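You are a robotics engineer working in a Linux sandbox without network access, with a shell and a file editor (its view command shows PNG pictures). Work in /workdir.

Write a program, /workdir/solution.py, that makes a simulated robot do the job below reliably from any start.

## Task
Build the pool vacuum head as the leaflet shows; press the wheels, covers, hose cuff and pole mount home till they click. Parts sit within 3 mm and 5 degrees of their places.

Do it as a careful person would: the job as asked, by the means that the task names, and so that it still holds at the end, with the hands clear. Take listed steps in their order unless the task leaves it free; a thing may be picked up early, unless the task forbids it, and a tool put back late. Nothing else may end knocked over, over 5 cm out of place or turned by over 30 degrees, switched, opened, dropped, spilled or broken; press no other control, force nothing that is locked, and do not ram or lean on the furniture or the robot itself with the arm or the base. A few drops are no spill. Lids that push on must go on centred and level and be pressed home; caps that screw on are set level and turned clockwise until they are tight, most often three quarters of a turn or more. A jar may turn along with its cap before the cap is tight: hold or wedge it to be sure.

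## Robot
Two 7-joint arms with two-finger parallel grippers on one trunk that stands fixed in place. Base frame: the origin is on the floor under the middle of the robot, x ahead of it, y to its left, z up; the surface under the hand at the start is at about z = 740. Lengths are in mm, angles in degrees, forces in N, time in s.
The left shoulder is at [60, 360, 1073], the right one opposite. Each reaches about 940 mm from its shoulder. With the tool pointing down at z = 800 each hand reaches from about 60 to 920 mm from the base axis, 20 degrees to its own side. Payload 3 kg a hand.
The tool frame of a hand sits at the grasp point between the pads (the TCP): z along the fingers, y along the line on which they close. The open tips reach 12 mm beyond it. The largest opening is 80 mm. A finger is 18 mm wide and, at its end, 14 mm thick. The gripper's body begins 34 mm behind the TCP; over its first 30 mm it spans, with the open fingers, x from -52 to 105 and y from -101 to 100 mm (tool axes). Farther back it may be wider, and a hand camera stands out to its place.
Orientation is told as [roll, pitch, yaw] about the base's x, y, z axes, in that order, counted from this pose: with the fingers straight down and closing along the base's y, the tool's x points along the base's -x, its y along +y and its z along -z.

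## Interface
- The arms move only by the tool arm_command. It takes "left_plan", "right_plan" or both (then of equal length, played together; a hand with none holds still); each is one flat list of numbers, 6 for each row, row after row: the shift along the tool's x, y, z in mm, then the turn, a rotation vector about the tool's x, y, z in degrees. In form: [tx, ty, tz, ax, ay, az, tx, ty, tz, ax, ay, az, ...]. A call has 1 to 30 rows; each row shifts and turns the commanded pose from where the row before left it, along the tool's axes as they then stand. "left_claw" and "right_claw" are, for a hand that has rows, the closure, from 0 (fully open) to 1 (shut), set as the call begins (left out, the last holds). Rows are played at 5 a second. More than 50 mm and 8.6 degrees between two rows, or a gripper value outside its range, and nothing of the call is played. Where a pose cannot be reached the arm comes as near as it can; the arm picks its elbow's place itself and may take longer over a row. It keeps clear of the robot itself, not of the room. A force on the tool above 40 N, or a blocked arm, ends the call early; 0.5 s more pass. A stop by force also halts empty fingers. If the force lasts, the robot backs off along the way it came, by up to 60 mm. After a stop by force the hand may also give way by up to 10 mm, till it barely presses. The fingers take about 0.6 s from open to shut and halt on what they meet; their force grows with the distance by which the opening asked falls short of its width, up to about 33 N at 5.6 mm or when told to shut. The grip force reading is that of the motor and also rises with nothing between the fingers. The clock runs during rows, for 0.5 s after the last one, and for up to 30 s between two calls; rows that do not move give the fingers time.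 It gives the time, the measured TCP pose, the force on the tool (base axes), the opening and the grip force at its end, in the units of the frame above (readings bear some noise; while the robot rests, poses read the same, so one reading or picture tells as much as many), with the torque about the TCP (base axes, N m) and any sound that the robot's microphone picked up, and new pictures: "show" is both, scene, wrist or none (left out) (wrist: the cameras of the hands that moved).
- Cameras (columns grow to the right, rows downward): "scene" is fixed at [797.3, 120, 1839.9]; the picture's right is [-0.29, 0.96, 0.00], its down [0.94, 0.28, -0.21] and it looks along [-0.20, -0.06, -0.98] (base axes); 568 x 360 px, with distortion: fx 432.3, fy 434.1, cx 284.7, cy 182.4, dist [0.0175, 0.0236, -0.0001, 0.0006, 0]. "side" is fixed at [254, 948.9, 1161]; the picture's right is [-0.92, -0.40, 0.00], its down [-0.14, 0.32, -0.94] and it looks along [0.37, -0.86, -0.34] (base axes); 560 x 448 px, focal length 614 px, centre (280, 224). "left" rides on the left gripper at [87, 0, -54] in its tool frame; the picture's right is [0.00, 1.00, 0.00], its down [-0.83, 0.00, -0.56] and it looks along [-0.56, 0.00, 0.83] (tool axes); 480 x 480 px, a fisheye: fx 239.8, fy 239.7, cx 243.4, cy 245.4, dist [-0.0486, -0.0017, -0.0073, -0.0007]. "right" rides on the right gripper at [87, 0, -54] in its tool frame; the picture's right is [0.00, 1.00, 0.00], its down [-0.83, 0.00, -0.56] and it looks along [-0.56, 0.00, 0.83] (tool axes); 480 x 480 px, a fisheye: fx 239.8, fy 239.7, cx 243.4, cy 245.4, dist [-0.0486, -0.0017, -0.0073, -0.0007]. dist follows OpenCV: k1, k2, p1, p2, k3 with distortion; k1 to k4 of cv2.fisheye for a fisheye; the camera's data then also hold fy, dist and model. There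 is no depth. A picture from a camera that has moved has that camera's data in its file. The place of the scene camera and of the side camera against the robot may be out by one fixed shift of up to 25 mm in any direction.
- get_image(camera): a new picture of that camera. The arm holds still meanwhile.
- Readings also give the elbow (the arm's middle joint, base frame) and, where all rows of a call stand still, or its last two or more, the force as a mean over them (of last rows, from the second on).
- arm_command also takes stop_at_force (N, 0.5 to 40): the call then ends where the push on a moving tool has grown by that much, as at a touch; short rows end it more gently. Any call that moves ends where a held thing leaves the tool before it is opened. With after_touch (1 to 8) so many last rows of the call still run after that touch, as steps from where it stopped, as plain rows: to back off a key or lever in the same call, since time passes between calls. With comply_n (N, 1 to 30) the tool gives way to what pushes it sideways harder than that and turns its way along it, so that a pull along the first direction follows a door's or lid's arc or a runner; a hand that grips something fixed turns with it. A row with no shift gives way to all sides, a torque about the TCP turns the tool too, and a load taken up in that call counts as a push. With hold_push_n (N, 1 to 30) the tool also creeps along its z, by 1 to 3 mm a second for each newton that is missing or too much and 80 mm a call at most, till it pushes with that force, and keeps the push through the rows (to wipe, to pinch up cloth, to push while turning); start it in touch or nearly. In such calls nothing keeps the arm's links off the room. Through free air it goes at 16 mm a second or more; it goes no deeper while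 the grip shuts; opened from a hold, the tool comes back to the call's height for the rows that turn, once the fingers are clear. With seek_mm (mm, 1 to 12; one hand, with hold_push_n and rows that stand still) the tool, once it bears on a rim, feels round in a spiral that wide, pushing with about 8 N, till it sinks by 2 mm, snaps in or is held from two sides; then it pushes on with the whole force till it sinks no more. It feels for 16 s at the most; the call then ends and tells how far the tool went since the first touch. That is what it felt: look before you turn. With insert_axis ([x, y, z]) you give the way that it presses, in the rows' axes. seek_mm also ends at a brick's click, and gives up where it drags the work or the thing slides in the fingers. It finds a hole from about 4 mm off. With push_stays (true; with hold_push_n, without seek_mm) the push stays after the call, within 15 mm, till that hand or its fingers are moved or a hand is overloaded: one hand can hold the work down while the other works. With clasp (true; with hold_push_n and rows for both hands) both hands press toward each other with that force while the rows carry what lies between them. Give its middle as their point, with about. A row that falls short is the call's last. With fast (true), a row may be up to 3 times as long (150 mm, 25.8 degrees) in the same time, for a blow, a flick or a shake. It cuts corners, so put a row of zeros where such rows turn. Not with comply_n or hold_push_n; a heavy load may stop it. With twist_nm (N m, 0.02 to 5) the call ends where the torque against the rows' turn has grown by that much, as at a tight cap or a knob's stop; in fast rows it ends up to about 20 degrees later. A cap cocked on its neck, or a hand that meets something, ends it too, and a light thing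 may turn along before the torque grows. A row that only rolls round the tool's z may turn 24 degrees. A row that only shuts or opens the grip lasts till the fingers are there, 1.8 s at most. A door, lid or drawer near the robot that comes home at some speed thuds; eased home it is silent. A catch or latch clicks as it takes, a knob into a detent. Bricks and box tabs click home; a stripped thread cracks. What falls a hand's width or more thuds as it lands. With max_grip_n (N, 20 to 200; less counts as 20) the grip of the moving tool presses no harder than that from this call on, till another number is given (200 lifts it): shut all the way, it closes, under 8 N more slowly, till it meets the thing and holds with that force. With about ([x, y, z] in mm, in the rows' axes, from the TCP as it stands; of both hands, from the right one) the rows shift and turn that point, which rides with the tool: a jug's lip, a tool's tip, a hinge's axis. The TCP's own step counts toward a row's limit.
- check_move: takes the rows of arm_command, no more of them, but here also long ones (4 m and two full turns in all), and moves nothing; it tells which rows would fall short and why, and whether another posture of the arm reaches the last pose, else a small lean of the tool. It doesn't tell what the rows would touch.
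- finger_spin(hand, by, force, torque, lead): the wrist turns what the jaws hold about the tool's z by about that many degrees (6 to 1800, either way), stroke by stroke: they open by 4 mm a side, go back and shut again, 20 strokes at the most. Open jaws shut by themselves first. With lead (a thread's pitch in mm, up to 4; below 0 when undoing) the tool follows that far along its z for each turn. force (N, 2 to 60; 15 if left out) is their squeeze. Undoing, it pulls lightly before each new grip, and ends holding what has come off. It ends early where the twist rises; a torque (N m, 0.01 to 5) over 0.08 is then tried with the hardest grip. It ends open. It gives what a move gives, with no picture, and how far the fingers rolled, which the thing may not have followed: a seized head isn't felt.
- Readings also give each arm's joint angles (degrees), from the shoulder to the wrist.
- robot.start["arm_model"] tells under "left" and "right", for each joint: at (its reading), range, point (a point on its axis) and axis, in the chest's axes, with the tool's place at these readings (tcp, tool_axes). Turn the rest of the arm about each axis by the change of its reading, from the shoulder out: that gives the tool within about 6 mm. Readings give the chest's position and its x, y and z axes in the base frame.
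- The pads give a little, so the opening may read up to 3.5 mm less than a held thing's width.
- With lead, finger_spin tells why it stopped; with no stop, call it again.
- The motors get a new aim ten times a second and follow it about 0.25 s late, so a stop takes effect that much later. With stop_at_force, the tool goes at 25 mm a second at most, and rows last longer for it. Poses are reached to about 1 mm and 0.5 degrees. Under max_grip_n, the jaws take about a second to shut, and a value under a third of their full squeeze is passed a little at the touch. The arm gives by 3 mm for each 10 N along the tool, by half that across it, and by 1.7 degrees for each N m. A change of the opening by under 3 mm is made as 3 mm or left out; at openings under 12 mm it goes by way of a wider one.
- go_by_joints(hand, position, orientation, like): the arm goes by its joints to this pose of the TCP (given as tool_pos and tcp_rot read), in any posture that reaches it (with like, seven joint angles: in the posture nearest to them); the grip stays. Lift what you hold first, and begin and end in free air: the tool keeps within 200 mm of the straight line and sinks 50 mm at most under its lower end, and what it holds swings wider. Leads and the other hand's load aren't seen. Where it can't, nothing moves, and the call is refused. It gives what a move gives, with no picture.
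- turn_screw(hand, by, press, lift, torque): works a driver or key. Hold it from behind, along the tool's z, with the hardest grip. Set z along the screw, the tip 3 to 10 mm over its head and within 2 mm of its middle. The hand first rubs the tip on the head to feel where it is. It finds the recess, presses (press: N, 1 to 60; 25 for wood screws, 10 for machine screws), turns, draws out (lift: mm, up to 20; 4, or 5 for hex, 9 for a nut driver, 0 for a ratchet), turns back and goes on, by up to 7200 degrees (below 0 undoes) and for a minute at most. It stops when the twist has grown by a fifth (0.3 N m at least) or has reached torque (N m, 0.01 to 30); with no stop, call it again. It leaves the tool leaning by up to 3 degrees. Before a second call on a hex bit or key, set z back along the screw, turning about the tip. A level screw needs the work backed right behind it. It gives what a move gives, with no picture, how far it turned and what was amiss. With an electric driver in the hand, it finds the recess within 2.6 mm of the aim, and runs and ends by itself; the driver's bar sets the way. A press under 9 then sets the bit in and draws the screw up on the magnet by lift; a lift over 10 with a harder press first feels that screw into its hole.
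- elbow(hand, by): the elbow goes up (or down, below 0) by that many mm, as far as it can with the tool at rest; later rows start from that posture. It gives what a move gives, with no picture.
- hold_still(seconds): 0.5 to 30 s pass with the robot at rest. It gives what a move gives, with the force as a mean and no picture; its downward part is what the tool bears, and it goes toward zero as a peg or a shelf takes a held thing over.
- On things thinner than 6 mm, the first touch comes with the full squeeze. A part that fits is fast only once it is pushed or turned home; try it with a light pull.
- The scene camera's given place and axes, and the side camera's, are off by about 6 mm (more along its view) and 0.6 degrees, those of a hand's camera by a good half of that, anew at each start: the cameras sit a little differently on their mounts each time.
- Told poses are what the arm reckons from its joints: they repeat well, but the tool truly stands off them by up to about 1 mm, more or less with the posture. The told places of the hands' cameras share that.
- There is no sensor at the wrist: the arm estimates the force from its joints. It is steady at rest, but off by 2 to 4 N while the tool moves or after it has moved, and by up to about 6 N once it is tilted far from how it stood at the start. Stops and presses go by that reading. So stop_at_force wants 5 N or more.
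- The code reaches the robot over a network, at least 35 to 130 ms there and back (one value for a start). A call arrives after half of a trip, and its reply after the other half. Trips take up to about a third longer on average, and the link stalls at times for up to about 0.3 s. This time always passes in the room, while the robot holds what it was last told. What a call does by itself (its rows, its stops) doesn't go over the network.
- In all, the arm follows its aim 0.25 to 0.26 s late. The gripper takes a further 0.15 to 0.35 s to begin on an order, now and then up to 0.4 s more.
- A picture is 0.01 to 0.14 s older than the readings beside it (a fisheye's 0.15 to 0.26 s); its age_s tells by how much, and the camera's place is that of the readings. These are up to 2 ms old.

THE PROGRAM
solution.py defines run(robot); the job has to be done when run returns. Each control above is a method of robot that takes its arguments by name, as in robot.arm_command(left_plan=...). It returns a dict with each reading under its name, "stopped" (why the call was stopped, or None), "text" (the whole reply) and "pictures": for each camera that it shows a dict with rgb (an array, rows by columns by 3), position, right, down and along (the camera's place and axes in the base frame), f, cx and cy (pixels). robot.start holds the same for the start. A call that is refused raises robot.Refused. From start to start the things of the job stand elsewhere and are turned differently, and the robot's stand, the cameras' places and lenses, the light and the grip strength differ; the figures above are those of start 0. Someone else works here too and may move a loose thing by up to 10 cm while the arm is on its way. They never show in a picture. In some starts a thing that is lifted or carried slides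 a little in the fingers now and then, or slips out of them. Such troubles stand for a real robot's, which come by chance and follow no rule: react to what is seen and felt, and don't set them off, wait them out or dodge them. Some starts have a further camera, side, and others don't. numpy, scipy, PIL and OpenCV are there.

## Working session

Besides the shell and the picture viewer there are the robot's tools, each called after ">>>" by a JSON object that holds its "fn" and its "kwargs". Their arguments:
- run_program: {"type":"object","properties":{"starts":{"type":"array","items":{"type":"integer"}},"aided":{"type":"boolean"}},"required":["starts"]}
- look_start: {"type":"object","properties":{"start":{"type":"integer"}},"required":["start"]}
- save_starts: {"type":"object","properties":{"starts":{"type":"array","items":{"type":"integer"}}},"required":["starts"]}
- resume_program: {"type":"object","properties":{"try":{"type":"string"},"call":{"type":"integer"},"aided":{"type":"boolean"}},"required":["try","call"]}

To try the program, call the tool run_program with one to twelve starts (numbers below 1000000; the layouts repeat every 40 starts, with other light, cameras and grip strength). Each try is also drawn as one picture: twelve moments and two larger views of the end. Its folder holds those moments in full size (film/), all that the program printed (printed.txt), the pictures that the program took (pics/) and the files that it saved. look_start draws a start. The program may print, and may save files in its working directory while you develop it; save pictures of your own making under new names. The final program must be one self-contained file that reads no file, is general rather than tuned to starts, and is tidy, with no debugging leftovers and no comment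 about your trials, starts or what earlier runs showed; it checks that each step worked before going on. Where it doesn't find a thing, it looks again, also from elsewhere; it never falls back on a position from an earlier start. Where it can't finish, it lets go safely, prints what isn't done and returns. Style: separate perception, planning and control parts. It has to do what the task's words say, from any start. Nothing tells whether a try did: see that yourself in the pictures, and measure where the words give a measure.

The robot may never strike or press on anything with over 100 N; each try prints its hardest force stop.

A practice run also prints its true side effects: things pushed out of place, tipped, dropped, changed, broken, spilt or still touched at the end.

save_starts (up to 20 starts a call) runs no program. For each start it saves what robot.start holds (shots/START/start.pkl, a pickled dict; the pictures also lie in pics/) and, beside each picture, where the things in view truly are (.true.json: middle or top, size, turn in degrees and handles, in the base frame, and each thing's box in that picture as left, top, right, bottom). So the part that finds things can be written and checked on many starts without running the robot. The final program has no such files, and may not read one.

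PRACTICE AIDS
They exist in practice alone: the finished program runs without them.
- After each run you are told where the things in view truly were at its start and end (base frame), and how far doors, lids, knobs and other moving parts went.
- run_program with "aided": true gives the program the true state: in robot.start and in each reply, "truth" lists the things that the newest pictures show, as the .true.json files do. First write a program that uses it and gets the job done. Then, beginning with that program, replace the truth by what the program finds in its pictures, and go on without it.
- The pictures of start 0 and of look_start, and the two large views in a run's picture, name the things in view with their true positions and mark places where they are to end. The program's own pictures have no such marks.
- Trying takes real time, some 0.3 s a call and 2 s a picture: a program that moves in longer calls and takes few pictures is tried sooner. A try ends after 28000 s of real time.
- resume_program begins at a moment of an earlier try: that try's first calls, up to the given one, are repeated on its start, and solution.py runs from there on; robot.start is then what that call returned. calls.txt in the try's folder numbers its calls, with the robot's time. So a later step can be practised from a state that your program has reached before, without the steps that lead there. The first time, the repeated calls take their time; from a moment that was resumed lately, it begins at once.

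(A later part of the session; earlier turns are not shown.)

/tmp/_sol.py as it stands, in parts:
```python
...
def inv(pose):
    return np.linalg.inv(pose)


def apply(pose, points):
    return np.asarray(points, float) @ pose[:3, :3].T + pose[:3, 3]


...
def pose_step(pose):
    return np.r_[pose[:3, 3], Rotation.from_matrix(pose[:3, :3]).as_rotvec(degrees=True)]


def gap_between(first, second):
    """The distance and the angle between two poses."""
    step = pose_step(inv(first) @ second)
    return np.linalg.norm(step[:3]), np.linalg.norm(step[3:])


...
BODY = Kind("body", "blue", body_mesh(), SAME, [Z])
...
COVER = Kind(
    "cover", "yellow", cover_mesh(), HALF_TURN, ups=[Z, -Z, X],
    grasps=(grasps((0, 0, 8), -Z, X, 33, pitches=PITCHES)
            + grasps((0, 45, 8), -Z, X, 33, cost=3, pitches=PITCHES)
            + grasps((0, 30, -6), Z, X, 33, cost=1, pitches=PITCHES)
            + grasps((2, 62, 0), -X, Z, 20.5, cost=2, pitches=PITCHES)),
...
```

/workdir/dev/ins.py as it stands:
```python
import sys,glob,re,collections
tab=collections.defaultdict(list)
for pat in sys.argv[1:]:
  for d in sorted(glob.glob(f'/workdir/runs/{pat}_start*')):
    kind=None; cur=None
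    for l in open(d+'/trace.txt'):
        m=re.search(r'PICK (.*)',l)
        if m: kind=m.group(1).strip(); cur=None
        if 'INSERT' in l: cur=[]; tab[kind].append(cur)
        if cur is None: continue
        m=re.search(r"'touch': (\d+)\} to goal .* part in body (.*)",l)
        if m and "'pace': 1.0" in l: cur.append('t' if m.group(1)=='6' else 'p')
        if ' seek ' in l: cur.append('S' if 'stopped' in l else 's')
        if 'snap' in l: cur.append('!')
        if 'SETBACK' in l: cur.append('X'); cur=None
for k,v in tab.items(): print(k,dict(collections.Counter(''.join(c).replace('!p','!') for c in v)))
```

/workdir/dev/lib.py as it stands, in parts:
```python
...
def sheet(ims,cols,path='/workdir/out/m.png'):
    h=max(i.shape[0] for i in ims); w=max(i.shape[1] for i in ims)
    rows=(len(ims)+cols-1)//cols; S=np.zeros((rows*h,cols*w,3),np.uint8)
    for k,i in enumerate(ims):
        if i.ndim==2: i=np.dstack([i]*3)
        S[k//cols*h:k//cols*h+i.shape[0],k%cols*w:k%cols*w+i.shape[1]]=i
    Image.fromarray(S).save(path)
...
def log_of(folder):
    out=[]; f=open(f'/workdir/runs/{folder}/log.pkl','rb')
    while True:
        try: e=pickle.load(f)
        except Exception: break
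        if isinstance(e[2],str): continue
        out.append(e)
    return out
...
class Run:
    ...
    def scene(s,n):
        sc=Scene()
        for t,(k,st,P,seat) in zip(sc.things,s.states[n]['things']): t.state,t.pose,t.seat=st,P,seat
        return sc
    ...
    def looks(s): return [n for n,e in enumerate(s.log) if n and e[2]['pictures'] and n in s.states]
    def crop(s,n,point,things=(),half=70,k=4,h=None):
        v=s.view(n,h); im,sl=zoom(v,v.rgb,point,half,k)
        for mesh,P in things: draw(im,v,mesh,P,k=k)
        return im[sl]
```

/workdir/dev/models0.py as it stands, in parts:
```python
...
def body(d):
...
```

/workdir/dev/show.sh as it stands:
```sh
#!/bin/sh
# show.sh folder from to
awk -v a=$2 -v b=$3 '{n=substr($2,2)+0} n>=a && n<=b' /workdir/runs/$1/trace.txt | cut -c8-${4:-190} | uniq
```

```bash
cd /workdir/dev; ./show.sh 018_start110 330 476 150 | grep -v "follow hose\|sits True" | cut -c1-130 | head -90
```

```text
#333    follow body 2 True q0.58 647.6 -19.1 740.0 d 0.5 -0.5 0.2 0.1deg 
#333 PICK cover
#336    follow cover 1 True q0.98 591.2 -383.5 749.7 d -0.9 0.7 -0.5 0.5deg 
#336    follow cover 1 True q0.98 591.2 -383.5 749.7 d 0.0 0.0 0.0 0.0deg 
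#338    follow cover 1 True q0.97 591.2 -383.3 749.9 d -0.0 0.2 0.2 0.1deg 
#338    follow cover 2 True q0.96 591.2 -383.4 749.8 d -0.0 -0.0 -0.1 0.1deg 
#341    closed right 591.3 -383.7 758.0  w 33 lean 0 gap 31.9 off 0.2 0.0 -0.2 0.0 -0.2 0.0
#342 INSERT right seat 1 cost 0.7 lean 0
#344    hold True -0.4 -0.1 0.4 0.0 -0.4 -0.0  sup 0.86 0.85
#344    follow body 1 True q0.48 647.5 -18.9 740.1 d -0.1 0.2 0.0 0.1deg 
#346    hold True -0.2 -0.5 0.2 -0.0 -0.0 -0.0  sup 0.86 0.85
#346    follow body 1 True q0.45 647.3 -18.7 739.9 d -0.3 0.2 -0.2 0.1deg 
#348    glide right STOP {'pace': 1.0, 'touch': 6} to goal 0.3 -0.2 -4.4 part in body 67.8 0.3 24.6
#349    text arm_command ['heard: snap']
#349    glide right STOP {'pace': 1.0, 'touch': 22} to goal 0.1 -0.5 -22.1 part in body 68.1 0.5 23.3
#352    follow body 1 True q0.45 643.9 -20.8 739.9 d -3.4 -2.1 0.0 0.2deg 
#352    missing cover seated False 1.00 0.96
#352 PICK hose cuff
#361    closed left 847.3 329.6 762.7  w 38 lean 11 gap 36.2 off 0.3 -0.0 0.3 -0.0 0.3 -0.0
#362 HANDOVER left cost 8.5
#366    hold True -0.1 -0.1 -0.2 -0.0 -1.0 -0.1  sup 0.50 0.51
#371    closed right 539.9 110.3 858.5  w 37 lean 52 gap 35.6 off 0.3 -0.0 -0.7 -0.0 -0.1 -0.0
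#373 INSERT right seat 0 cost 0.5 lean 0
#376    hold True 0.2 -0.0 -1.6 -0.1 1.2 0.0  sup 0.50 0.51
#376    follow body 1 True q0.57 643.7 -20.6 740.0 d -0.1 0.2 0.1 0.3deg 
#378    hold True 0.1 -0.3 -1.6 -0.1 1.1 0.0  sup 0.52 0.52
#378    follow body 1 True q0.54 643.4 -20.7 740.2 d -0.4 -0.1 0.2 0.3deg 
#380    glide right STOP {'pace': 1.0, 'touch': 6} to goal 0.1 0.1 -12.7 part in body -0.1 -26.0 51.5
#382    hold True 0.5 -0.3 -1.9 -0.0 1.2 0.0 SLID sup 0.37 0.52 0.51 0.51 0.52 0.52 0.51 0.51 0.52 0.52 0.24 0.33 0.49
#382    follow body 1 True q0.52 643.4 -20.5 740.3 d 0.1 0.2 0.1 0.1deg 
#383    glide right ran {'pace': 1.5, 'touch': 6} to goal 0.1 -0.1 0.0 part in body 0.0 -25.8 57.0
#384    glide right STOP {'pace': 1.0, 'touch': 6} to goal 0.0 0.2 -12.2 part in body -0.0 -26.1 51.0
#386    hold True 0.2 -0.3 -0.1 -0.0 -0.1 -0.0 SLID sup 0.38 0.52 0.52 0.51 0.52 0.52 0.51 0.52 0.52 0.51 0.20 0.51 0.25
#386    follow body 1 True q0.50 643.5 -20.3 740.3 d 0.1 0.2 0.0 0.1deg 
#387    glide right ran {'pace': 1.5, 'touch': 6} to goal 0.1 0.3 0.5 part in body 0.9 -25.1 56.8
#388    glide right STOP {'pace': 1.0, 'touch': 6} to goal -0.3 -0.0 -11.9 part in body 1.4 -25.1 50.7
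#390    hold True -0.3 -0.1 -0.2 -0.0 -0.0 -0.0  sup 0.53 0.52
#390    follow body 1 True q0.50 643.5 -20.5 740.1 d -0.1 -0.2 -0.2 0.2deg 
#391    glide right ran {'pace': 1.5, 'touch': 6} to goal -0.2 0.9 -0.3 part in body -1.2 -27.9 58.2
#392    glide right STOP {'pace': 1.0, 'touch': 6} to goal 0.1 0.4 -12.3 part in body -1.3 -27.3 51.1
#394    hold True -0.1 -0.5 -0.1 -0.0 0.1 -0.0 SLID sup 0.37 0.52 0.52 0.52 0.51 0.53 0.51 0.52 0.52 0.52 0.20 0.29 0.27
#394    follow body 1 True q0.52 643.2 -20.4 740.2 d -0.3 0.1 0.1 0.1deg 
#395    glide right ran {'pace': 1.5, 'touch': 6} to goal 0.2 0.2 0.3 part in body 0.8 -27.0 57.6
#396    glide right STOP {'pace': 1.0, 'touch': 6} to goal 0.2 0.4 -12.2 part in body 0.7 -27.2 51.0
#398    hold True -0.0 -0.4 -0.2 -0.0 -0.1 -0.0 SLID sup 0.38 0.53 0.52 0.52 0.52 0.52 0.52 0.53 0.52 0.52 0.20 0.33 0.34
#398    follow body 1 True q0.51 643.3 -20.6 740.2 d 0.1 -0.1 -0.0 0.1deg 
#399    glide right ran {'pace': 1.5, 'touch': 6} to goal -0.1 -0.2 0.1 part in body -0.8 -24.8 57.7
#400    glide right STOP {'pace': 1.0, 'touch': 6} to goal 0.3 0.2 -12.0 part in body -1.3 -25.0 50.8
#400 SETBACK the hose cuff would not go in
#401 SETDOWN right
#405    glide right STOP {'pace': 1.5, 'touch': 6} to goal 0.5 0.2 -15.4 part in body -112.1 177.0 33.1
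#407 PICK hose cuff
#407 LOOKFOR hose cuff
#410    follow body 1 True q0.47 645.1 -21.7 739.8 d 1.8 -1.1 -0.4 0.1deg 
#412    follow body 1 True q0.50 643.9 -20.5 740.3 d -1.2 1.2 0.5 0.1deg 
#412    find hose cuff 1 thorough ['hose cuff 459 79 769 up 0.0 -0.0 1.0 q0.45']
#415    follow body 1 True q0.59 643.8 -20.5 740.2 d -0.1 0.0 -0.1 0.2deg 
#417    follow body 1 True q0.33 643.8 -20.8 740.1 d 0.1 -0.3 -0.0 0.2deg 
#420    closed left 460.0 77.8 793.6  w 37 lean 1 gap 36.4 off -0.1 0.0 -0.6 -0.0 0.1 0.0
#421 INSERT left seat 0 cost 0.5 lean 0
#423    hold True -0.3 -0.3 0.8 -0.0 -0.1 -0.0  sup 0.53 0.53
#423    follow body 1 True q0.47 642.8 -21.5 740.3 d -1.1 -0.8 0.2 0.5deg 
#425    hold True -0.2 -0.5 0.7 -0.1 -0.1 -0.0  sup 0.58 0.59
#425    follow body 1 True q0.43 643.2 -21.1 740.3 d 0.4 0.5 0.0 0.5deg 
#427    glide left STOP {'pace': 1.0, 'touch': 6} to goal 0.0 0.0 -12.9 part in body -0.1 -26.0 51.7
#429    hold True -0.5 -0.4 0.4 -0.1 0.0 -0.0 SLID sup 0.37 0.59 0.59 0.59 0.59 0.58 0.59 0.58 0.59 0.59 0.33 0.33 0.41
#429    follow body 1 True q0.44 643.0 -21.2 740.4 d -0.2 -0.1 0.0 0.1deg 
#430    glide left ran {'pace': 1.5, 'touch': 6} to goal 0.2 0.1 0.0 part in body -0.3 -25.9 57.5
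#431    glide left STOP {'pace': 1.0, 'touch': 6} to goal -0.2 0.1 -12.6 part in body 0.1 -26.1 51.4
#433    hold True 0.1 -0.5 0.3 -0.1 -0.0 -0.0 SLID sup 0.45 0.59 0.59 0.59 0.59 0.59 0.59 0.59 0.59 0.59 0.33 0.33 0.43
#433    follow body 1 True q0.43 643.1 -21.1 740.3 d 0.1 0.0 -0.0 0.0deg 
#434    glide left ran {'pace': 1.5, 'touch': 6} to goal -0.2 -0.2 -0.1 part in body 1.2 -24.9 58.1
#435    glide left STOP {'pace': 1.0, 'touch': 6} to goal -0.4 -0.5 -12.9 part in body 1.5 -24.7 51.7
#437    hold True 0.1 -0.6 -0.1 -0.1 -0.1 -0.0 SLID sup 0.45 0.59 0.59 0.59 0.59 0.56 0.59 0.56 0.59 0.59 0.28 0.33 0.42
#437    follow body 1 True q0.43 643.2 -21.1 740.3 d 0.1 0.0 -0.0 0.1deg 
#438    glide left ran {'pace': 1.5, 'touch': 6} to goal 0.2 -0.5 0.3 part in body -1.0 -26.5 57.3
#439    glide left STOP {'pace': 1.0, 'touch': 6} to goal -0.2 -0.0 -12.9 part in body -0.9 -27.1 51.8
#441    hold True -0.8 -0.2 0.9 -0.0 0.3 0.0 SLID sup 0.54 0.59
#441    follow body 1 True q0.42 643.0 -21.2 740.6 d -0.2 -0.1 0.3 0.0deg 
#442    glide left ran {'pace': 1.5, 'touch': 6} to goal 0.1 -0.9 0.4 part in body 1.4 -26.1 57.6
#443    glide left STOP {'pace': 1.0, 'touch': 6} to goal 0.0 -0.4 -13.4 part in body 1.2 -26.6 52.2
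#445    hold True 0.5 -0.4 -0.8 -0.1 -0.4 -0.0 SLID sup 0.45 0.59 0.59 0.59 0.59 0.59 0.59 0.59 0.59 0.59 0.28 0.36 0.41
#445    follow body 1 True q0.42 643.0 -21.2 740.4 d -0.0 0.0 -0.1 0.1deg 
#446    glide left ran {'pace': 1.5, 'touch': 6} to goal 0.1 -0.9 0.1 part in body -0.8 -24.2 57.3
#447    glide left STOP {'pace': 1.0, 'touch': 6} to goal -0.3 -0.4 -12.8 part in body -0.6 -24.7 51.6
#447 SETBACK the hose cuff would not go in
#448 SETDOWN left
#452    glide left STOP {'pace': 1.5, 'touch': 6} to goal -0.1 -0.0 -12.4 part in body -111.0 177.2 29.5
#454 PICK hose cuff
#454 LOOKFOR hose cuff
```

```bash
cd /workdir/dev; ./show.sh 018_start111 325 530 150 | grep -v "follow hose\|sits True\|follow cover" | cut -c1-130 | awk 'NR<=32 || NR>88'
```

```text
#328    glide right STOP {'pace': 1.5, 'touch': 6} to goal -0.4 -0.5 -12.3 part in body -104.2 220.0 9.9
#335    follow body 2 True q0.79 651.0 79.8 739.9 d 0.6 -0.4 -0.1 0.2deg 
#335 PICK cover
#335 LOOKFOR cover
#337    follow body 1 True q0.81 650.2 79.7 740.1 d -0.8 -0.1 0.2 0.2deg 
#339    find cover 1 thorough ['cover 419 -4 750 up -0.0 0.0 1.0 q0.87']
#348    closed right 587.8 -308.8 758.1  w 33 lean 0 gap 31.9 off -0.2 -0.0 0.1 0.0 -0.1 -0.0
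#349 INSERT right seat 0 cost 0.7 lean 0
#351    hold True -0.2 -0.0 0.5 -0.0 -0.3 0.0  sup 0.76 0.76
#351    follow body 1 True q0.79 650.8 80.5 740.1 d 0.7 0.8 -0.0 0.0deg 
#353    hold True 0.0 0.0 0.2 -0.0 -0.3 -0.0  sup 0.82 0.82
#353    follow body 1 True q0.76 650.7 80.2 740.2 d -0.1 -0.4 0.1 0.1deg 
#355    glide right STOP {'pace': 1.0, 'touch': 6} to goal 0.1 -0.3 -6.9 part in body -67.8 0.2 27.1
#357    hold True -0.0 0.0 0.9 -0.0 0.5 -0.0 SLID sup 0.78 0.84
#357    follow body 1 True q0.75 650.6 80.3 740.3 d -0.1 0.1 0.1 0.0deg 
#358    glide right ran {'pace': 1.5, 'touch': 6} to goal 0.2 0.2 -0.7 part in body -68.2 0.2 34.7
#359    glide right STOP {'pace': 1.0, 'touch': 6} to goal -0.3 -0.2 -8.8 part in body -67.7 -0.3 29.0
#361    hold True -0.2 0.1 -0.3 -0.0 -0.4 0.0 SLID sup 0.86 0.86
#361    follow body 1 True q0.75 650.6 80.3 740.4 d -0.0 0.0 0.1 0.1deg 
#362    glide right ran {'pace': 1.5, 'touch': 6} to goal 0.4 -0.2 0.2 part in body -66.8 1.5 31.6
#363    glide right STOP {'pace': 1.0, 'touch': 6} to goal -0.8 -0.4 -9.1 part in body -66.5 0.3 29.3
#365    hold True -0.1 -0.1 -0.2 -0.0 0.0 -0.0 SLID sup 0.86 0.86
#365    follow body 1 True q0.80 650.7 80.2 740.3 d 0.1 -0.1 -0.1 0.1deg 
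#366    glide right ran {'pace': 1.5, 'touch': 6} to goal 0.2 0.4 0.3 part in body -69.4 -0.8 32.2
#367    glide right STOP {'pace': 1.0, 'touch': 6} to goal -0.0 -0.6 -7.6 part in body -68.4 -0.9 27.8
#369    hold True -0.1 0.1 0.2 -0.0 0.2 -0.0 SLID sup 0.83 0.85
#369    follow body 1 True q0.79 650.6 80.2 740.2 d -0.0 0.0 -0.1 0.0deg 
#370    glide right ran {'pace': 1.5, 'touch': 6} to goal 0.0 0.4 0.1 part in body -67.4 -1.0 32.6
#371    glide right STOP {'pace': 1.0, 'touch': 6} to goal -0.3 -0.2 -9.0 part in body -66.8 -1.3 29.2
#373    hold True 0.1 0.0 -0.2 -0.0 -0.4 0.0 SLID sup 0.85 0.85
#373    follow body 1 True q0.81 650.6 80.2 740.5 d -0.1 -0.0 0.3 0.0deg 
#374    glide right ran {'pace': 1.5, 'touch': 6} to goal 0.2 -0.2 0.3 part in body -68.9 1.2 31.8
#458    follow body 1 True q0.56 652.7 80.5 740.1 d 0.4 0.2 -0.1 0.0deg 
#458    missing cover seated False 1.00 0.95
#463    follow body 2 True q0.60 653.0 80.2 740.2 d 0.3 -0.3 0.1 0.1deg 
#463 PICK cover
#471    closed left 419.8 -3.6 757.5  w 33 lean 0 gap 31.9 off 0.4 -0.0 0.6 -0.0 -0.1 -0.0
#472 INSERT left seat 0 cost 0.6 lean 0
#474    hold True -0.4 -0.4 0.7 0.0 -0.1 -0.0  sup 0.81 0.81
#474    follow body 1 True q0.48 652.6 80.1 740.4 d -0.4 -0.1 0.2 0.2deg 
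#476    hold True -0.3 -0.3 0.5 -0.0 0.1 0.0  sup 0.82 0.82
#476    follow body 1 True q0.45 652.4 80.2 740.2 d -0.1 0.1 -0.2 0.1deg 
#478    glide left STOP {'pace': 1.0, 'touch': 6} to goal -0.5 -0.4 -9.1 part in body -68.5 0.5 29.3
#480    hold True -0.4 -0.1 0.5 -0.0 0.2 -0.0 SLID sup 0.86 0.86
#480    follow body 1 True q0.47 652.3 80.5 740.6 d -0.1 0.3 0.4 0.1deg 
#481    glide left ran {'pace': 1.5, 'touch': 6} to goal -0.5 -0.2 -0.0 part in body -68.3 0.5 32.6
#482    glide left STOP {'pace': 1.0, 'touch': 6} to goal 0.3 -0.0 -4.3 part in body -68.0 -0.3 24.5
#483    text arm_command ['heard: snap']
#483    glide left STOP {'pace': 1.0, 'touch': 22} to goal -0.3 0.4 -21.9 part in body -67.6 0.3 23.1
#486    follow body 1 True q0.53 652.8 80.0 740.4 d 0.5 -0.5 -0.2 0.1deg 
#486    missing cover seated False 1.00 0.96
#486 PICK hose cuff
#494    closed left 812.9 127.2 773.0  w 59 lean 4 gap 58.3 off 0.2 -0.0 -0.1 0.0 -0.0 -0.0
#495 HANDOVER left cost 8.9
#502    hold True -0.5 0.0 -0.1 -0.1 -0.0 -0.0  sup 0.63 0.64
#507    closed right 540.5 -132.4 856.6  w 37 lean 52 gap 36.5 off -0.1 0.0 0.1 -0.0 0.2 0.0
#509 INSERT right seat 0 cost 1.1 lean 15
#515    hold True -0.0 -0.3 0.5 -0.1 -0.5 0.0  sup 0.53 0.53
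#515    follow body 1 True q0.37 653.1 78.0 740.6 d 0.3 -2.0 0.2 0.3deg 
#517    hold True -0.4 -0.3 0.3 -0.0 -0.2 0.0  sup 0.60 0.61
#517    follow body 1 True q0.37 653.2 80.4 740.4 d 0.1 2.5 -0.2 0.1deg 
#519    glide right STOP {'pace': 1.0, 'touch': 6} to goal 0.1 -0.5 -12.5 part in body -0.5 -26.0 51.3
#521    hold True -1.2 -0.2 1.5 -0.1 0.7 0.0 SLID sup 0.56 0.63
#521    follow body 1 True q0.34 653.1 79.0 740.3 d -0.1 -1.5 -0.1 0.1deg 
#522    glide right ran {'pace': 1.5, 'touch': 6} to goal -0.3 -0.7 -0.0 part in body -0.7 -25.8 58.6
#523    glide right STOP {'pace': 1.0, 'touch': 6} to goal -0.1 -0.8 -13.4 part in body -0.8 -26.0 52.2
#525    hold True 0.6 -0.5 -0.8 -0.0 -0.7 0.0 SLID sup 0.44 0.63 0.63 0.62 0.63 0.63 0.63 0.62 0.37 0.39 0.32 0.39 0.47
#525    follow body 1 True q0.32 653.8 89.5 740.4 d 0.7 10.5 0.1 0.2deg 
#526    glide right ran {'pace': 1.5, 'touch': 6} to goal 0.6 -0.9 0.0 part in body 0.2 -25.6 56.7
#527    glide right STOP {'pace': 1.0, 'touch': 6} to goal 0.3 -0.8 -12.7 part in body 0.3 -25.3 51.5
#529    hold True -0.1 -0.1 0.2 -0.0 0.3 0.0 SLID sup 0.52 0.60 0.60 0.60 0.60 0.60 0.60 0.60 0.38 0.40 0.27 0.41 0.50
#529    follow body 1 False q0.25 653.8 89.5 740.4 d 0.0 0.0 0.0 0.0deg 
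#529 SETBACK the body is no longer where it was
#530 LOOKFOR body
```

```bash
cd /workdir/dev; for s in 110 111; do grep -n -E "find body 1 .*\['body|follow body . False|missing body" ../runs/018_start$s/trace.txt | cut -c1-140; done; cat > /tmp/a.py <<'E'
exec(open('/workdir/dev/lib.py').read())
for f in sorted(glob.glob('/workdir/runs/01[3-8]_start*/log.pkl')):
    f=f.split('/')[-2]; log=log_of(f); last=None; out=[]
    for n,e in enumerate(log):
        if len(e)>3 and e[3]['things'][0][2] is not None:
            P=e[3]['things'][0][2]
            if last is not None:
                d,a=gap_between(last,P)
                if a>5 or d>8: out.append((n,round(d),round(a)))
            last=P
    if out: print(f,out)
E
python /tmp/a.py;  ./show.sh 018_start111 290 328 150 | grep -v "follow hose\|sits True\|follow cover" | cut -c1-130
```

```text
1:  38.0 #26     find body 1  ['body 641 -28 735 up 0.0 -0.0 1.0 q0.50']
69: 340.5 #143    follow body 1 False q0.24 645.3 -22.3 739.8 d 0.0 0.0 0.0 0.0deg 
75: 363.3 #153    find body 1 thorough ['body 645 -21 740 up -0.0 0.0 1.0 q0.77']
179: 693.7 #309    follow body 1 False q0.10 647.5 -19.1 740.3 d 0.0 0.0 0.0 0.0deg 
185: 715.5 #319    find body 1 thorough ['body 648 -19 740 up 0.0 -0.0 1.0 q0.37']
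312:1055.0 #475    follow body 1 False q0.29 639.0 -23.2 740.5 d 0.0 0.0 0.0 0.0deg 
315:1065.6 #480    find body 1 thorough ['body 643 -21 740 up -0.0 0.0 1.0 q0.75']
1:  36.0 #26     find body 1  ['body 646 86 740 up -0.0 0.0 1.0 q0.56']
306: 987.1 #438    follow body 1 False q0.30 652.6 80.2 740.0 d 0.0 0.0 0.0 0.0deg 
312:1011.4 #448    find body 1 thorough ['body 653 81 740 up 0.0 0.0 1.0 q0.45']
370:1179.2 #529    follow body 1 False q0.25 653.8 89.5 740.4 d 0.0 0.0 0.0 0.0deg 
373:1189.9 #534    find body 1 thorough ['body 654 81 740 up 0.0 -0.0 1.0 q0.75']
013_start46 [(32, 8, 0)]
014_start50 [(321, 0, 180), (358, 0, 180)]
014_start52 [(645, 24, 180)]
014_start53 [(32, 8, 0)]
017_start20 [(1274, 13, 0)]
017_start39 [(750, 23, 6)]
017_start5 [(798, 10, 0), (955, 20, 4), (1053, 18, 3)]
018_start102 [(40, 8, 0)]
018_start110 [(320, 0, 180), (481, 5, 180)]
018_start111 [(449, 1, 180), (526, 11, 0), (535, 9, 180)]
#291    follow body 1 True q0.35 650.2 81.1 739.8 d -0.7 1.3 -0.2 0.2deg 
#296    closed right 696.6 -182.2 757.5  w 33 lean 0 gap 31.9 off 0.4 -0.0 0.4 -0.0 0.0 0.0
#297 INSERT right seat 0 cost 0.7 lean 0
#299    hold True -0.1 -0.1 0.4 0.0 -0.2 -0.0  sup 0.86 0.86
#299    follow body 1 True q0.74 649.6 80.8 739.9 d -0.6 -0.3 0.1 0.1deg 
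#301    hold True -0.0 0.0 0.4 -0.0 -0.2 -0.0  sup 0.85 0.86
#301    follow body 1 True q0.73 650.6 80.2 740.4 d 1.1 -0.5 0.5 0.1deg 
#303    glide right STOP {'pace': 1.0, 'touch': 6} to goal -0.5 -0.2 -8.8 part in body -67.7 -0.4 29.0
#305    hold True 0.1 -0.2 0.3 -0.0 0.1 -0.0 SLID sup 0.88 0.89
#305    follow body 1 True q0.77 650.5 80.0 740.1 d -0.1 -0.2 -0.2 0.1deg 
#306    glide right ran {'pace': 1.5, 'touch': 6} to goal -0.5 0.0 0.0 part in body -67.9 -0.5 32.0
#307    glide right STOP {'pace': 1.0, 'touch': 6} to goal -0.3 -0.2 -8.6 part in body -67.8 -0.3 28.8
#309    hold True -0.2 0.1 0.1 -0.0 0.1 -0.0 SLID sup 0.89 0.89
#309    follow body 1 True q0.74 650.5 80.3 740.2 d 0.0 0.3 0.1 0.1deg 
#310    glide right ran {'pace': 1.5, 'touch': 6} to goal -0.1 -0.0 0.3 part in body -67.0 0.9 31.9
#311    glide right STOP {'pace': 1.0, 'touch': 6} to goal -0.6 -0.3 -9.1 part in body -66.6 0.5 29.3
#313    hold True 0.2 0.1 -0.1 -0.0 -0.0 -0.0 SLID sup 0.89 0.88
#313    follow body 1 True q0.81 650.5 80.2 740.3 d -0.0 -0.1 0.0 0.0deg 
#314    glide right ran {'pace': 1.5, 'touch': 6} to goal -0.4 -0.1 0.2 part in body -68.9 -1.3 32.1
#315    glide right STOP {'pace': 1.0, 'touch': 6} to goal -0.4 -0.1 -8.8 part in body -68.9 -1.3 29.0
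#317    hold True -0.1 -0.1 0.2 -0.0 0.0 -0.0 SLID sup 0.88 0.88
#317    follow body 1 True q0.78 650.6 80.1 740.2 d 0.1 -0.1 -0.1 0.0deg 
#318    glide right ran {'pace': 1.5, 'touch': 6} to goal 0.4 -0.2 -0.1 part in body -66.8 -0.6 32.9
#319    glide right STOP {'pace': 1.0, 'touch': 6} to goal -0.6 -0.1 -9.0 part in body -66.8 -1.6 29.2
#321    hold True 0.2 -0.2 -0.3 -0.0 -0.1 -0.0 SLID sup 0.87 0.86
#321    follow body 1 True q0.79 650.4 80.1 740.1 d -0.2 -0.0 -0.2 0.0deg 
#322    glide right ran {'pace': 1.5, 'touch': 6} to goal -0.4 0.3 0.4 part in body -69.2 0.6 31.9
#323    glide right STOP {'pace': 1.0, 'touch': 6} to goal -0.2 0.4 -9.0 part in body -69.4 0.8 29.2
#323 SETBACK the cover would not go in
#324 SETDOWN right
#328    glide right STOP {'pace': 1.5, 'touch': 6} to goal -0.4 -0.5 -12.3 part in body -104.2 220.0 9.9
```

```bash
cd /workdir/dev; ./show.sh 018_start111 190 290 150 | grep -v "follow weight\|follow cover" | cut -c1-130; ./show.sh 018_start111 328 440 150 | grep  "sits\|find\|SETB\|STOP" | cut -c1-130
```

```text
#190    glide left STOP {'pace': 4, 'touch': 7} to goal -0.0 -1.0 -0.6 
#192    closed left 541.2 -108.2 884.2  w 14 lean 51 gap 13.2 off 0.7 -0.0 -1.1 -0.0 0.0 0.0
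#194 INSERT left seat 3 cost 0.6 lean 0
#197    hold True -0.3 -0.4 0.4 0.1 -0.0 -0.1  sup 0.78 0.78
#197    follow body 1 True q0.84 650.9 82.5 740.4 d 0.8 -0.9 0.6 0.2deg 
#199    hold True -0.2 -0.3 0.0 0.1 -0.0 -0.1  sup 0.81 0.81
#199    follow body 1 True q0.88 650.8 82.6 740.2 d -0.2 0.1 -0.2 0.1deg 
#201    text arm_command ['heard: snap']
#202    glide left ran {'pace': 1.0, 'touch': 6} to goal 0.2 -0.1 -0.7 part in body 119.0 46.2 23.3
#205    follow body 1 True q0.89 650.7 79.7 740.4 d -0.1 -2.9 0.3 0.5deg 
#205    missing wheel seated False 0.99 0.93
#205 PICK weight
#208    follow body 1 True q0.83 651.2 80.0 740.3 d 0.5 0.3 -0.1 0.1deg 
#210    follow body 1 True q0.38 651.2 80.4 740.3 d 0.0 0.4 -0.0 0.0deg 
#213    closed left 509.3 123.0 759.3  w 18 lean 0 gap 17.6 off 0.4 -0.0 -0.2 0.0 -0.2 0.0
#214 INSERT left seat 2 cost 1.1 lean 0
#216    hold True -1.2 -0.3 1.1 -0.1 -0.3 -0.0  sup 0.80 0.80
#216    follow body 1 True q0.81 650.4 79.8 740.4 d -0.8 -0.6 0.1 0.1deg 
#218    hold True -0.4 -0.6 0.4 -0.0 -0.0 0.1  sup 0.66 0.67
#218    follow body 1 True q0.82 650.4 79.5 740.5 d -0.1 -0.3 0.1 0.1deg 
#220    glide left ran {'pace': 1.0, 'touch': 6} to goal -0.4 0.3 -2.4 part in body 67.7 -34.2 20.5
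#224    follow body 1 True q0.80 650.6 79.7 740.4 d 0.2 0.1 -0.1 0.1deg 
#224    sits True q0.60 -0.2 0.6 -1.0 -0.1 0.7 0.2
#224 PICK weight
#233    closed right 484.1 -191.0 760.2  w 18 lean 1 gap 17.6 off 0.5 -0.0 -0.6 0.0 -0.0 -0.0
#234 INSERT right seat 0 cost 1.0 lean 0
#236    hold True -0.5 0.1 0.7 -0.1 0.0 0.0  sup 0.76 0.77
#236    follow body 1 True q0.77 650.4 80.4 740.0 d -0.2 0.7 -0.4 0.2deg 
#238    hold True 0.1 0.3 0.1 -0.1 0.2 -0.2  sup 0.74 0.75
#238    follow body 1 True q0.77 650.6 80.1 740.0 d 0.2 -0.3 0.0 0.1deg 
#240    glide right STOP {'pace': 1.0, 'touch': 6} to goal -0.1 0.1 -3.2 part in body -68.0 -33.8 21.3
#244    follow body 1 True q0.76 650.7 80.4 740.1 d 0.1 0.2 0.1 0.1deg 
#244    sits True q0.64 -0.2 0.9 -1.3 -0.0 0.0 -0.0
#244 PICK weight
#252    closed right 480.9 -67.7 759.6  w 18 lean 1 gap 17.6 off 0.0 0.0 0.2 0.0 0.2 -0.0
#253 INSERT right seat 1 cost 1.5 lean 0
#255    hold True -0.6 -0.5 0.5 -0.0 0.0 -0.0  sup 0.73 0.72
#255    follow body 1 True q0.78 651.0 80.9 740.1 d 0.3 0.6 -0.0 0.2deg 
#257    hold True 0.3 -0.9 -0.5 0.0 0.1 0.1  sup 0.68 0.70
#257    follow body 1 True q0.81 651.2 80.8 740.4 d 0.3 -0.1 0.3 0.1deg 
#259    glide right ran {'pace': 1.0, 'touch': 6} to goal -0.1 -0.0 -2.5 part in body -67.9 33.6 20.6
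#263    follow body 1 True q0.75 651.1 80.7 740.2 d -0.2 -0.2 -0.2 0.1deg 
#263    sits True q0.66 -0.1 -1.1 -1.4 -0.2 0.4 0.1
#263 PICK weight
#272    closed left 804.5 -14.5 762.4  w 18 lean 14 gap 17.6 off -0.3 0.0 -0.2 0.0 0.1 -0.0
#273 INSERT left seat 3 cost 1.6 lean 15
#275    hold True 0.0 -0.3 -0.5 0.0 0.2 0.2  sup 0.75 0.74
#275    follow body 1 True q0.85 650.9 79.6 740.1 d -0.1 -1.1 -0.1 0.1deg 
#277    hold True 0.5 -0.4 -0.7 0.0 0.7 0.0  sup 0.65 0.67
#277    follow body 1 True q0.76 650.9 79.7 740.4 d 0.0 0.1 0.3 0.1deg 
#279    glide left STOP {'pace': 1.0, 'touch': 6} to goal -0.1 -0.4 -2.6 part in body 68.4 33.6 20.7
#283    follow body 1 True q0.82 651.1 79.7 740.1 d 0.1 0.0 -0.4 0.1deg 
#283    sits True q0.63 0.4 -0.5 0.5 -0.4 0.2 -1.1
#287    follow body 2 True q0.81 650.9 79.8 740.0 d -0.2 0.1 -0.1 0.1deg 
#287    sits True q0.76 -0.0 0.7 0.6 -0.7 6.1 -0.4
#287    sits True q0.77 0.3 1.0 0.5 1.0 -3.2 -0.6
#287    sits True q0.69 -0.1 -0.9 -0.6 2.2 2.2 0.3
#287    sits True q0.76 0.5 -0.1 0.7 2.1 -3.3 -1.0
#287 PICK cover
#328    glide right STOP {'pace': 1.5, 'touch': 6} to goal -0.4 -0.5 -12.3 part in body -104.2 220.0 9.9
#335    sits True q0.72 0.6 -0.7 -1.9 1.5 3.7 0.2
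#335    sits True q0.78 -0.2 0.6 -0.2 2.5 -2.9 -1.5
#335    sits True q0.71 0.0 -1.5 -1.6 1.5 2.4 0.2
#335    sits True q0.73 0.4 -0.7 0.6 0.6 -3.0 0.1
#339    find cover 1 thorough ['cover 419 -4 750 up -0.0 0.0 1.0 q0.87']
#355    glide right STOP {'pace': 1.0, 'touch': 6} to goal 0.1 -0.3 -6.9 part in body -67.8 0.2 27.1
#359    glide right STOP {'pace': 1.0, 'touch': 6} to goal -0.3 -0.2 -8.8 part in body -67.7 -0.3 29.0
#363    glide right STOP {'pace': 1.0, 'touch': 6} to goal -0.8 -0.4 -9.1 part in body -66.5 0.3 29.3
#367    glide right STOP {'pace': 1.0, 'touch': 6} to goal -0.0 -0.6 -7.6 part in body -68.4 -0.9 27.8
#371    glide right STOP {'pace': 1.0, 'touch': 6} to goal -0.3 -0.2 -9.0 part in body -66.8 -1.3 29.2
#375    glide right STOP {'pace': 1.0, 'touch': 6} to goal -0.3 -0.5 -8.3 part in body -68.5 0.7 28.5
#375 SETBACK the cover would not go in
#380    glide right STOP {'pace': 1.5, 'touch': 6} to goal -0.5 -0.6 -12.2 part in body -260.9 164.0 11.3
#387    sits False q0.71 -0.9 0.7 2.4 3.7 6.6 1.7
#387    sits True q0.74 0.7 0.6 0.8 1.7 -4.8 -0.6
#387    sits True q0.70 -1.0 -0.2 1.0 2.6 4.2 1.3
#387    sits True q0.70 0.5 -0.9 0.8 -0.3 -3.5 0.6
#391    find cover 1 thorough ['cover 461 -160 751 up -0.0 -0.0 1.0 q0.39']
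#391    find weight 1 thorough ['weight 625 152 761 up 1.0 -0.0 -0.0 q0.72']
#405    glide left STOP {'pace': 1.5, 'touch': 6} to goal 0.0 0.2 -10.6 part in body 20.2 174.0 7.0
#411    find weight 1 thorough ['weight 481 120 748 up 0.0 0.0 1.0 q0.81']
#430    sits True q0.68 0.5 -0.6 -0.5 0.2 -0.0 -0.3
#434    sits True q0.80 -0.3 0.4 0.1 2.8 7.0 0.6
#434    sits True q0.76 -0.2 0.3 0.5 2.7 -4.4 -1.4
#434    sits True q0.78 -0.7 -0.5 -0.6 1.6 6.3 -0.3
#434    sits True q0.77 0.0 0.7 -0.2 1.6 -3.6 -0.3
#438    find body 1  []
```

```bash
cd /workdir/dev; grep mount ../runs/018_start111/trace.txt | head -4 | cut -c1-120; cat > /tmp/a.py <<'E'
exec(open('/workdir/dev/lib.py').read())
R=Run('018_start111')
ims=[]
for n in (305,309,357,361):
    sc=R.scene(n); cov=[t for t in sc.things if t.state=='held'][0]
    ims.append(R.crop(n,apply(sc.body.pose,(-68,0,20))+0,[(BODY.mesh,sc.body.pose),(COVER.mesh,cov.pose)],half=120,k=4)[:, :])
    print(n, np.round(pose_step(inv(sc.body.pose)@cov.pose),1))
for n in (303,307,311,315,319,323,355,359,478,482):
    r=R.log[n][2]; h='right' if n<400 else 'left'; print(n,r[h+'_wrist_force'],r[h+'_ft_torque'],r[h+'_tcp_rot'])
sheet([cv2.resize(i,(800,800),interpolation=cv2.INTER_AREA) for i in ims[:2]+ims[2:]],2)
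E
python /tmp/a.py
```

```text
  51.1 #32     mount 5 -0.03 3.14 -4.30 0.36 0.04 -0.05 misfit 1.3
  66.5 #39     mount 5 1.39 1.08 0.52 -0.49 0.25 0.04 misfit 0.9
  66.5 #39     find wheel 10  ['hose cuff 814 127 760 up 1.0 0.0 -0.1 q0.82', 'weight 805 -14 748 up -0.0 0.0 1.0 q0.82'
1218.8 #544 PICK pole mount
305 [-6.790e+01 -5.000e-01  3.200e+01  1.000e-01  3.000e-01 -1.799e+02]
309 [-6.790e+01 -3.000e-01  3.220e+01  1.000e-01  2.000e-01 -1.798e+02]
357 [ -67.7   -0.2   34.     0.3    1.2 -179.9]
361 [ -68.    -0.3   31.8    0.    -0.7 -179.9]
303 [-1.3, -0.8, 2.2] [-0.25, -0.03, 0.03] [-0.1, -0.2, 173.9]
307 [-0.9, -1.2, 1.1] [-0.16, -0.03, 0.1] [0.0, -0.2, 174.0]
311 [-1.2, -1.0, 2.5] [-0.07, -0.23, 0.17] [0.0, 0.0, 174.0]
315 [0.0, -0.2, 1.6] [-0.04, 0.01, 0.03] [0.0, 0.1, 174.0]
319 [-1.3, -1.7, -0.1] [-0.05, -0.17, 0.18] [0.0, 0.1, 174.0]
323 [0.3, -0.8, 2.2] [0.0, -0.04, -0.02] [0.0, 0.1, 174.0]
355 [0.9, -1.3, 0.1] [-0.05, 0.05, 0.06] [0.0, -0.5, 174.0]
359 [-0.5, -2.4, -1.0] [0.14, -0.08, 0.05] [0.0, 0.2, 173.9]
478 [-1.9, 0.0, 0.3] [-0.06, -0.29, 0.12] [-0.1, -0.1, 175.8]
482 [-0.3, 0.2, 0.8] [-0.18, 0.07, 0.12] [-0.1, -0.1, 175.8]
```

View /workdir/out/m.png

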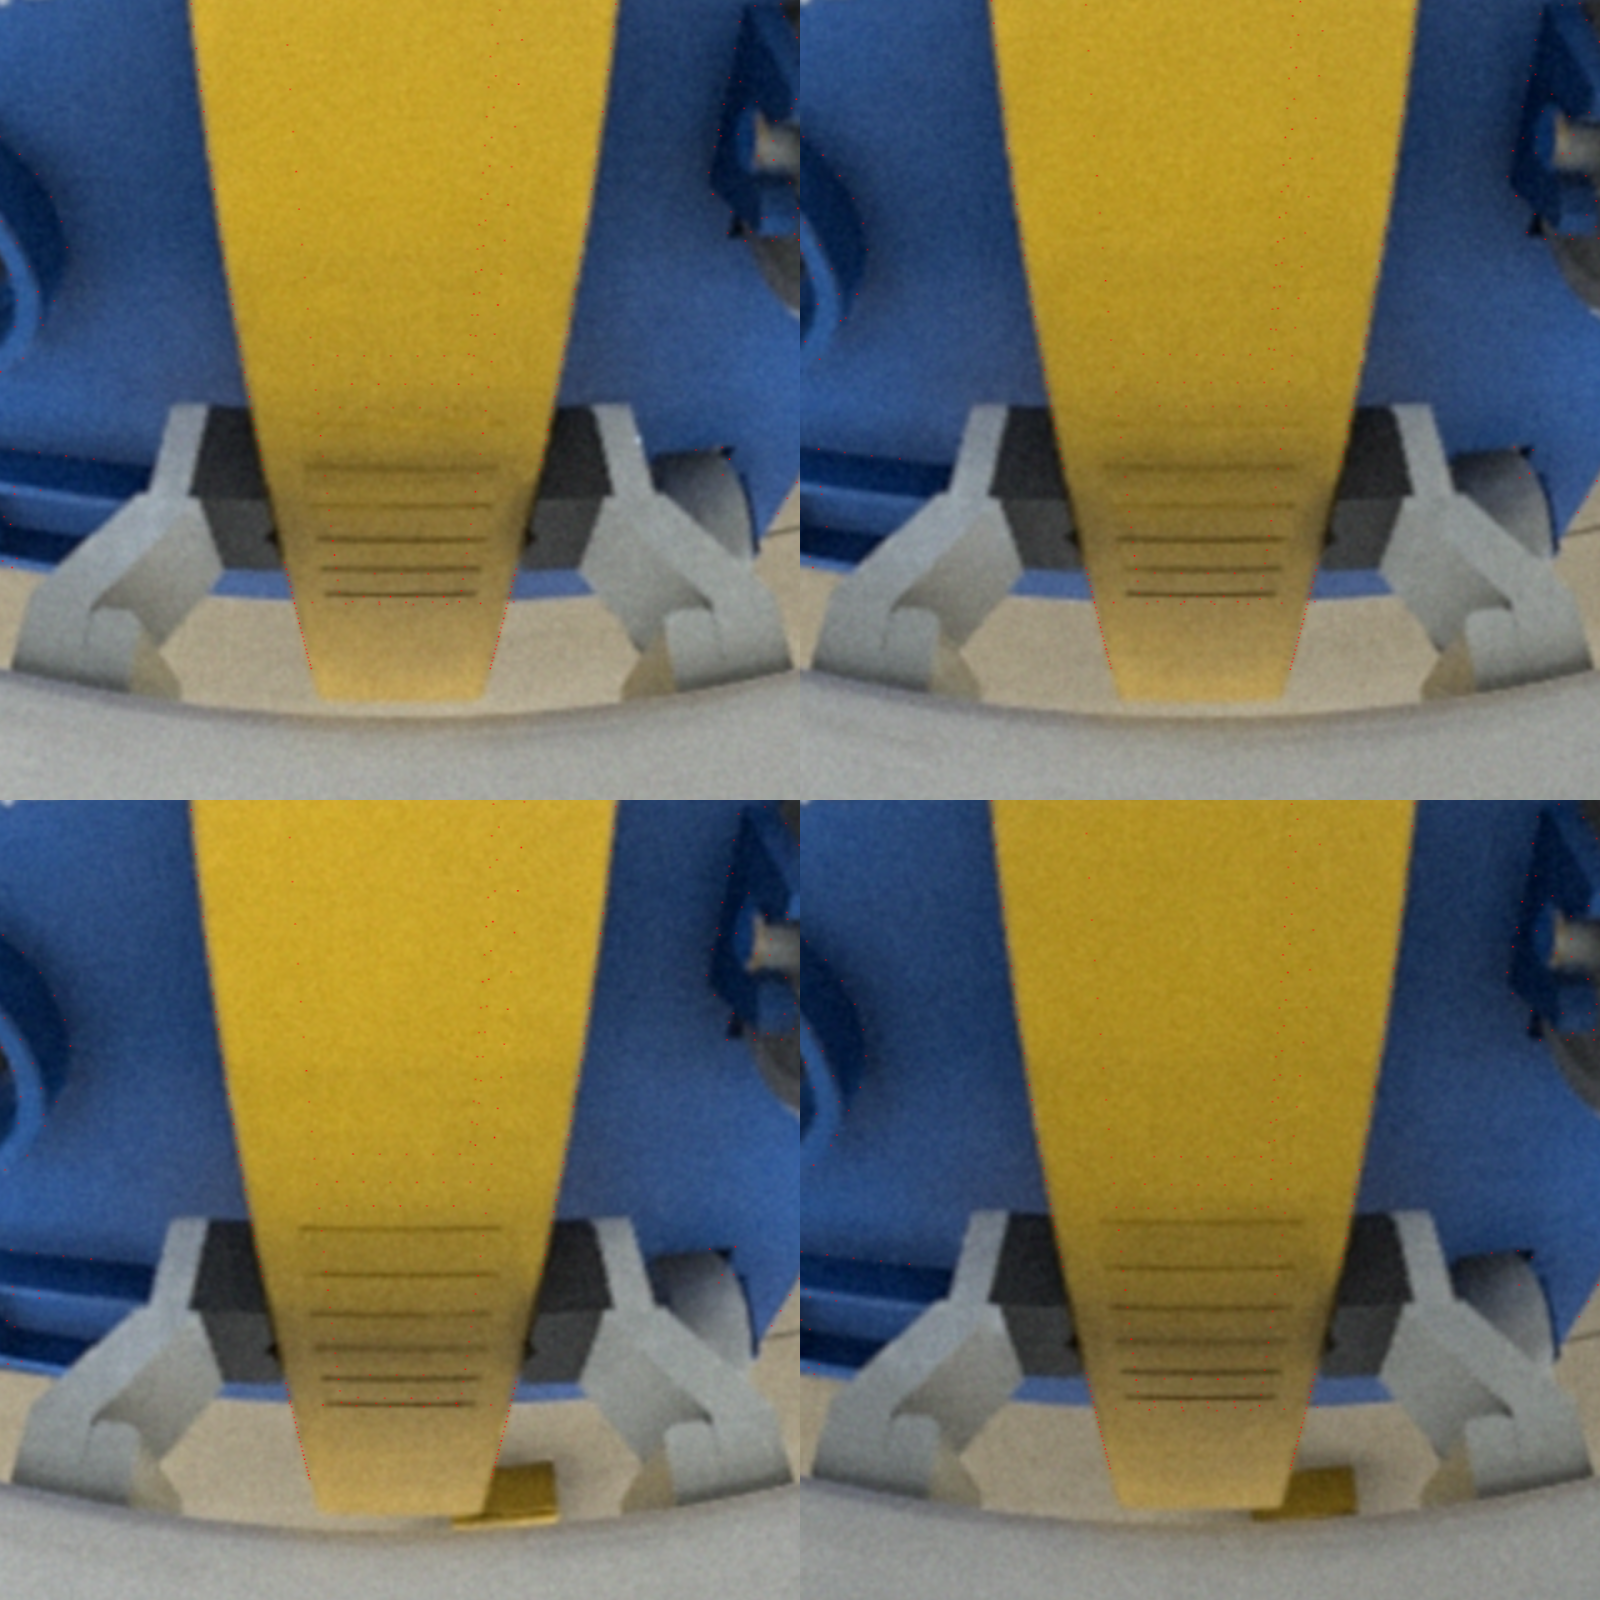

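```bash
cd /workdir/dev; python ins.py 015 018 | cut -c1-250 | tail -30; cat > /tmp/a.py <<'E'
exec(open('/workdir/dev/lib.py').read())
R=Run('018_start111')
for n in R.looks():
    if 270<n<490:
        P=R.scene(n).body.pose; print(n,list(R.log[n][2]['pictures'])[0][0],np.round(P[:2,3],1),round(np.degrees(np.arctan2(P[1,0],P[0,0])),2),end=' | ')
E
python /tmp/a.py
```

```text
wheel {'t!': 38, '!t': 34, 'X': 1}
weight {'tt': 6, 't': 66, 'ttS': 1, 'tts': 1, 'X': 2, 'ttX': 1}
cover {'t!': 26, 'tts!': 1, 'tt!': 7, 'ttttttX': 2}
hose cuff {'t!': 13, 'tp!': 4, 'ttttttX': 2, 'tX': 1, 'tttX': 1}
pole mount {'ttststS!': 3, 'tX': 1, 'ttS!': 1, 't!': 11, 'ttststSpppX': 1, 'X': 19}
275 l [650.9  79.6] 83.76 | 277 l [650.9  79.7] 83.76 | 281 l [650.9  79.7] 83.76 | 283 l [651.1  79.7] 83.81 | 285 l [651.1  79.7] 83.81 | 287 l [650.9  79.8] 83.72 | 291 r [650.2  81.1] 83.89 | 293 r [650.2  81.1] 83.89 | 299 r [649.6  80.8] 83.85 | 301 r [650.6  80.2] 83.79 | 305 r [650.5  80. ] 83.72 | 309 r [650.5  80.3] 83.78 | 313 r [650.5  80.2] 83.8 | 317 r [650.6  80.1] 83.77 | 321 r [650.4  80.1] 83.75 | 326 r [650.4  80.1] 83.75 | 333 l [650.4  80.1] 83.75 | 335 l [651.   79.8] 83.7 | 337 l [650.2  79.7] 83.83 | 339 l [650.2  79.7] 83.83 | 343 r [650.2  79.7] 83.83 | 345 r [650.2  79.7] 83.83 | 351 r [650.8  80.5] 83.8 | 353 r [650.7  80.2] 83.8 | 357 r [650.6  80.3] 83.84 | 361 r [650.6  80.3] 83.78 | 365 r [650.7  80.2] 83.8 | 369 r [650.6  80.2] 83.79 | 373 r [650.6  80.2] 83.79 | 378 r [651.6  82.3] 83.82 | 385 l [651.6  82.3] 83.82 | 387 l [650.6  80. ] 83.71 | 389 l [650.9  80. ] 83.71 | 391 l [651.   79.9] 83.68 | 394 l [651.1  80.4] 83.74 | 396 l [650.7  80.9] 83.76 | 403 l [650.7  80.9] 83.76 | 409 l [653.   79.9] 85.79 | 411 l [652.5  80.4] 85.74 | 414 l [652.9  80.4] 85.8 | 416 l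 [652.9  80.7] 85.8 | 422 l [652.9  80.1] 85.72 | 424 l [652.9  80.5] 85.8 | 428 l [652.9  80.5] 85.8 | 430 l [652.9  80.2] 85.83 | 432 l [652.9  80.2] 85.83 | 434 l [652.6  80.2] 85.78 | 438 r [652.6  80.2] 85.78 | 440 r [652.6  80.2] 85.78 | 446 r [652.6  80.2] 85.78 | 448 r [652.9  80.9] -94.19 | 450 r [652.6  80.5] -94.25 | 452 r [652.3  80.3] -94.19 | 458 r [652.7  80.5] -94.14 | 461 l [652.7  80.5] -94.14 | 463 l [653.   80.2] -94.18 | 466 l [653.   80.2] -94.18 | 468 l [653.   80.2] -94.18 | 474 l [652.6  80.1] -94.11 | 476 l [652.4  80.2] -94.17 | 480 l [652.3  80.5] -94.28 | 486 l [652.8  80. ] -94.24 | 489 l [652.8  80. ] -94.24 | 
```

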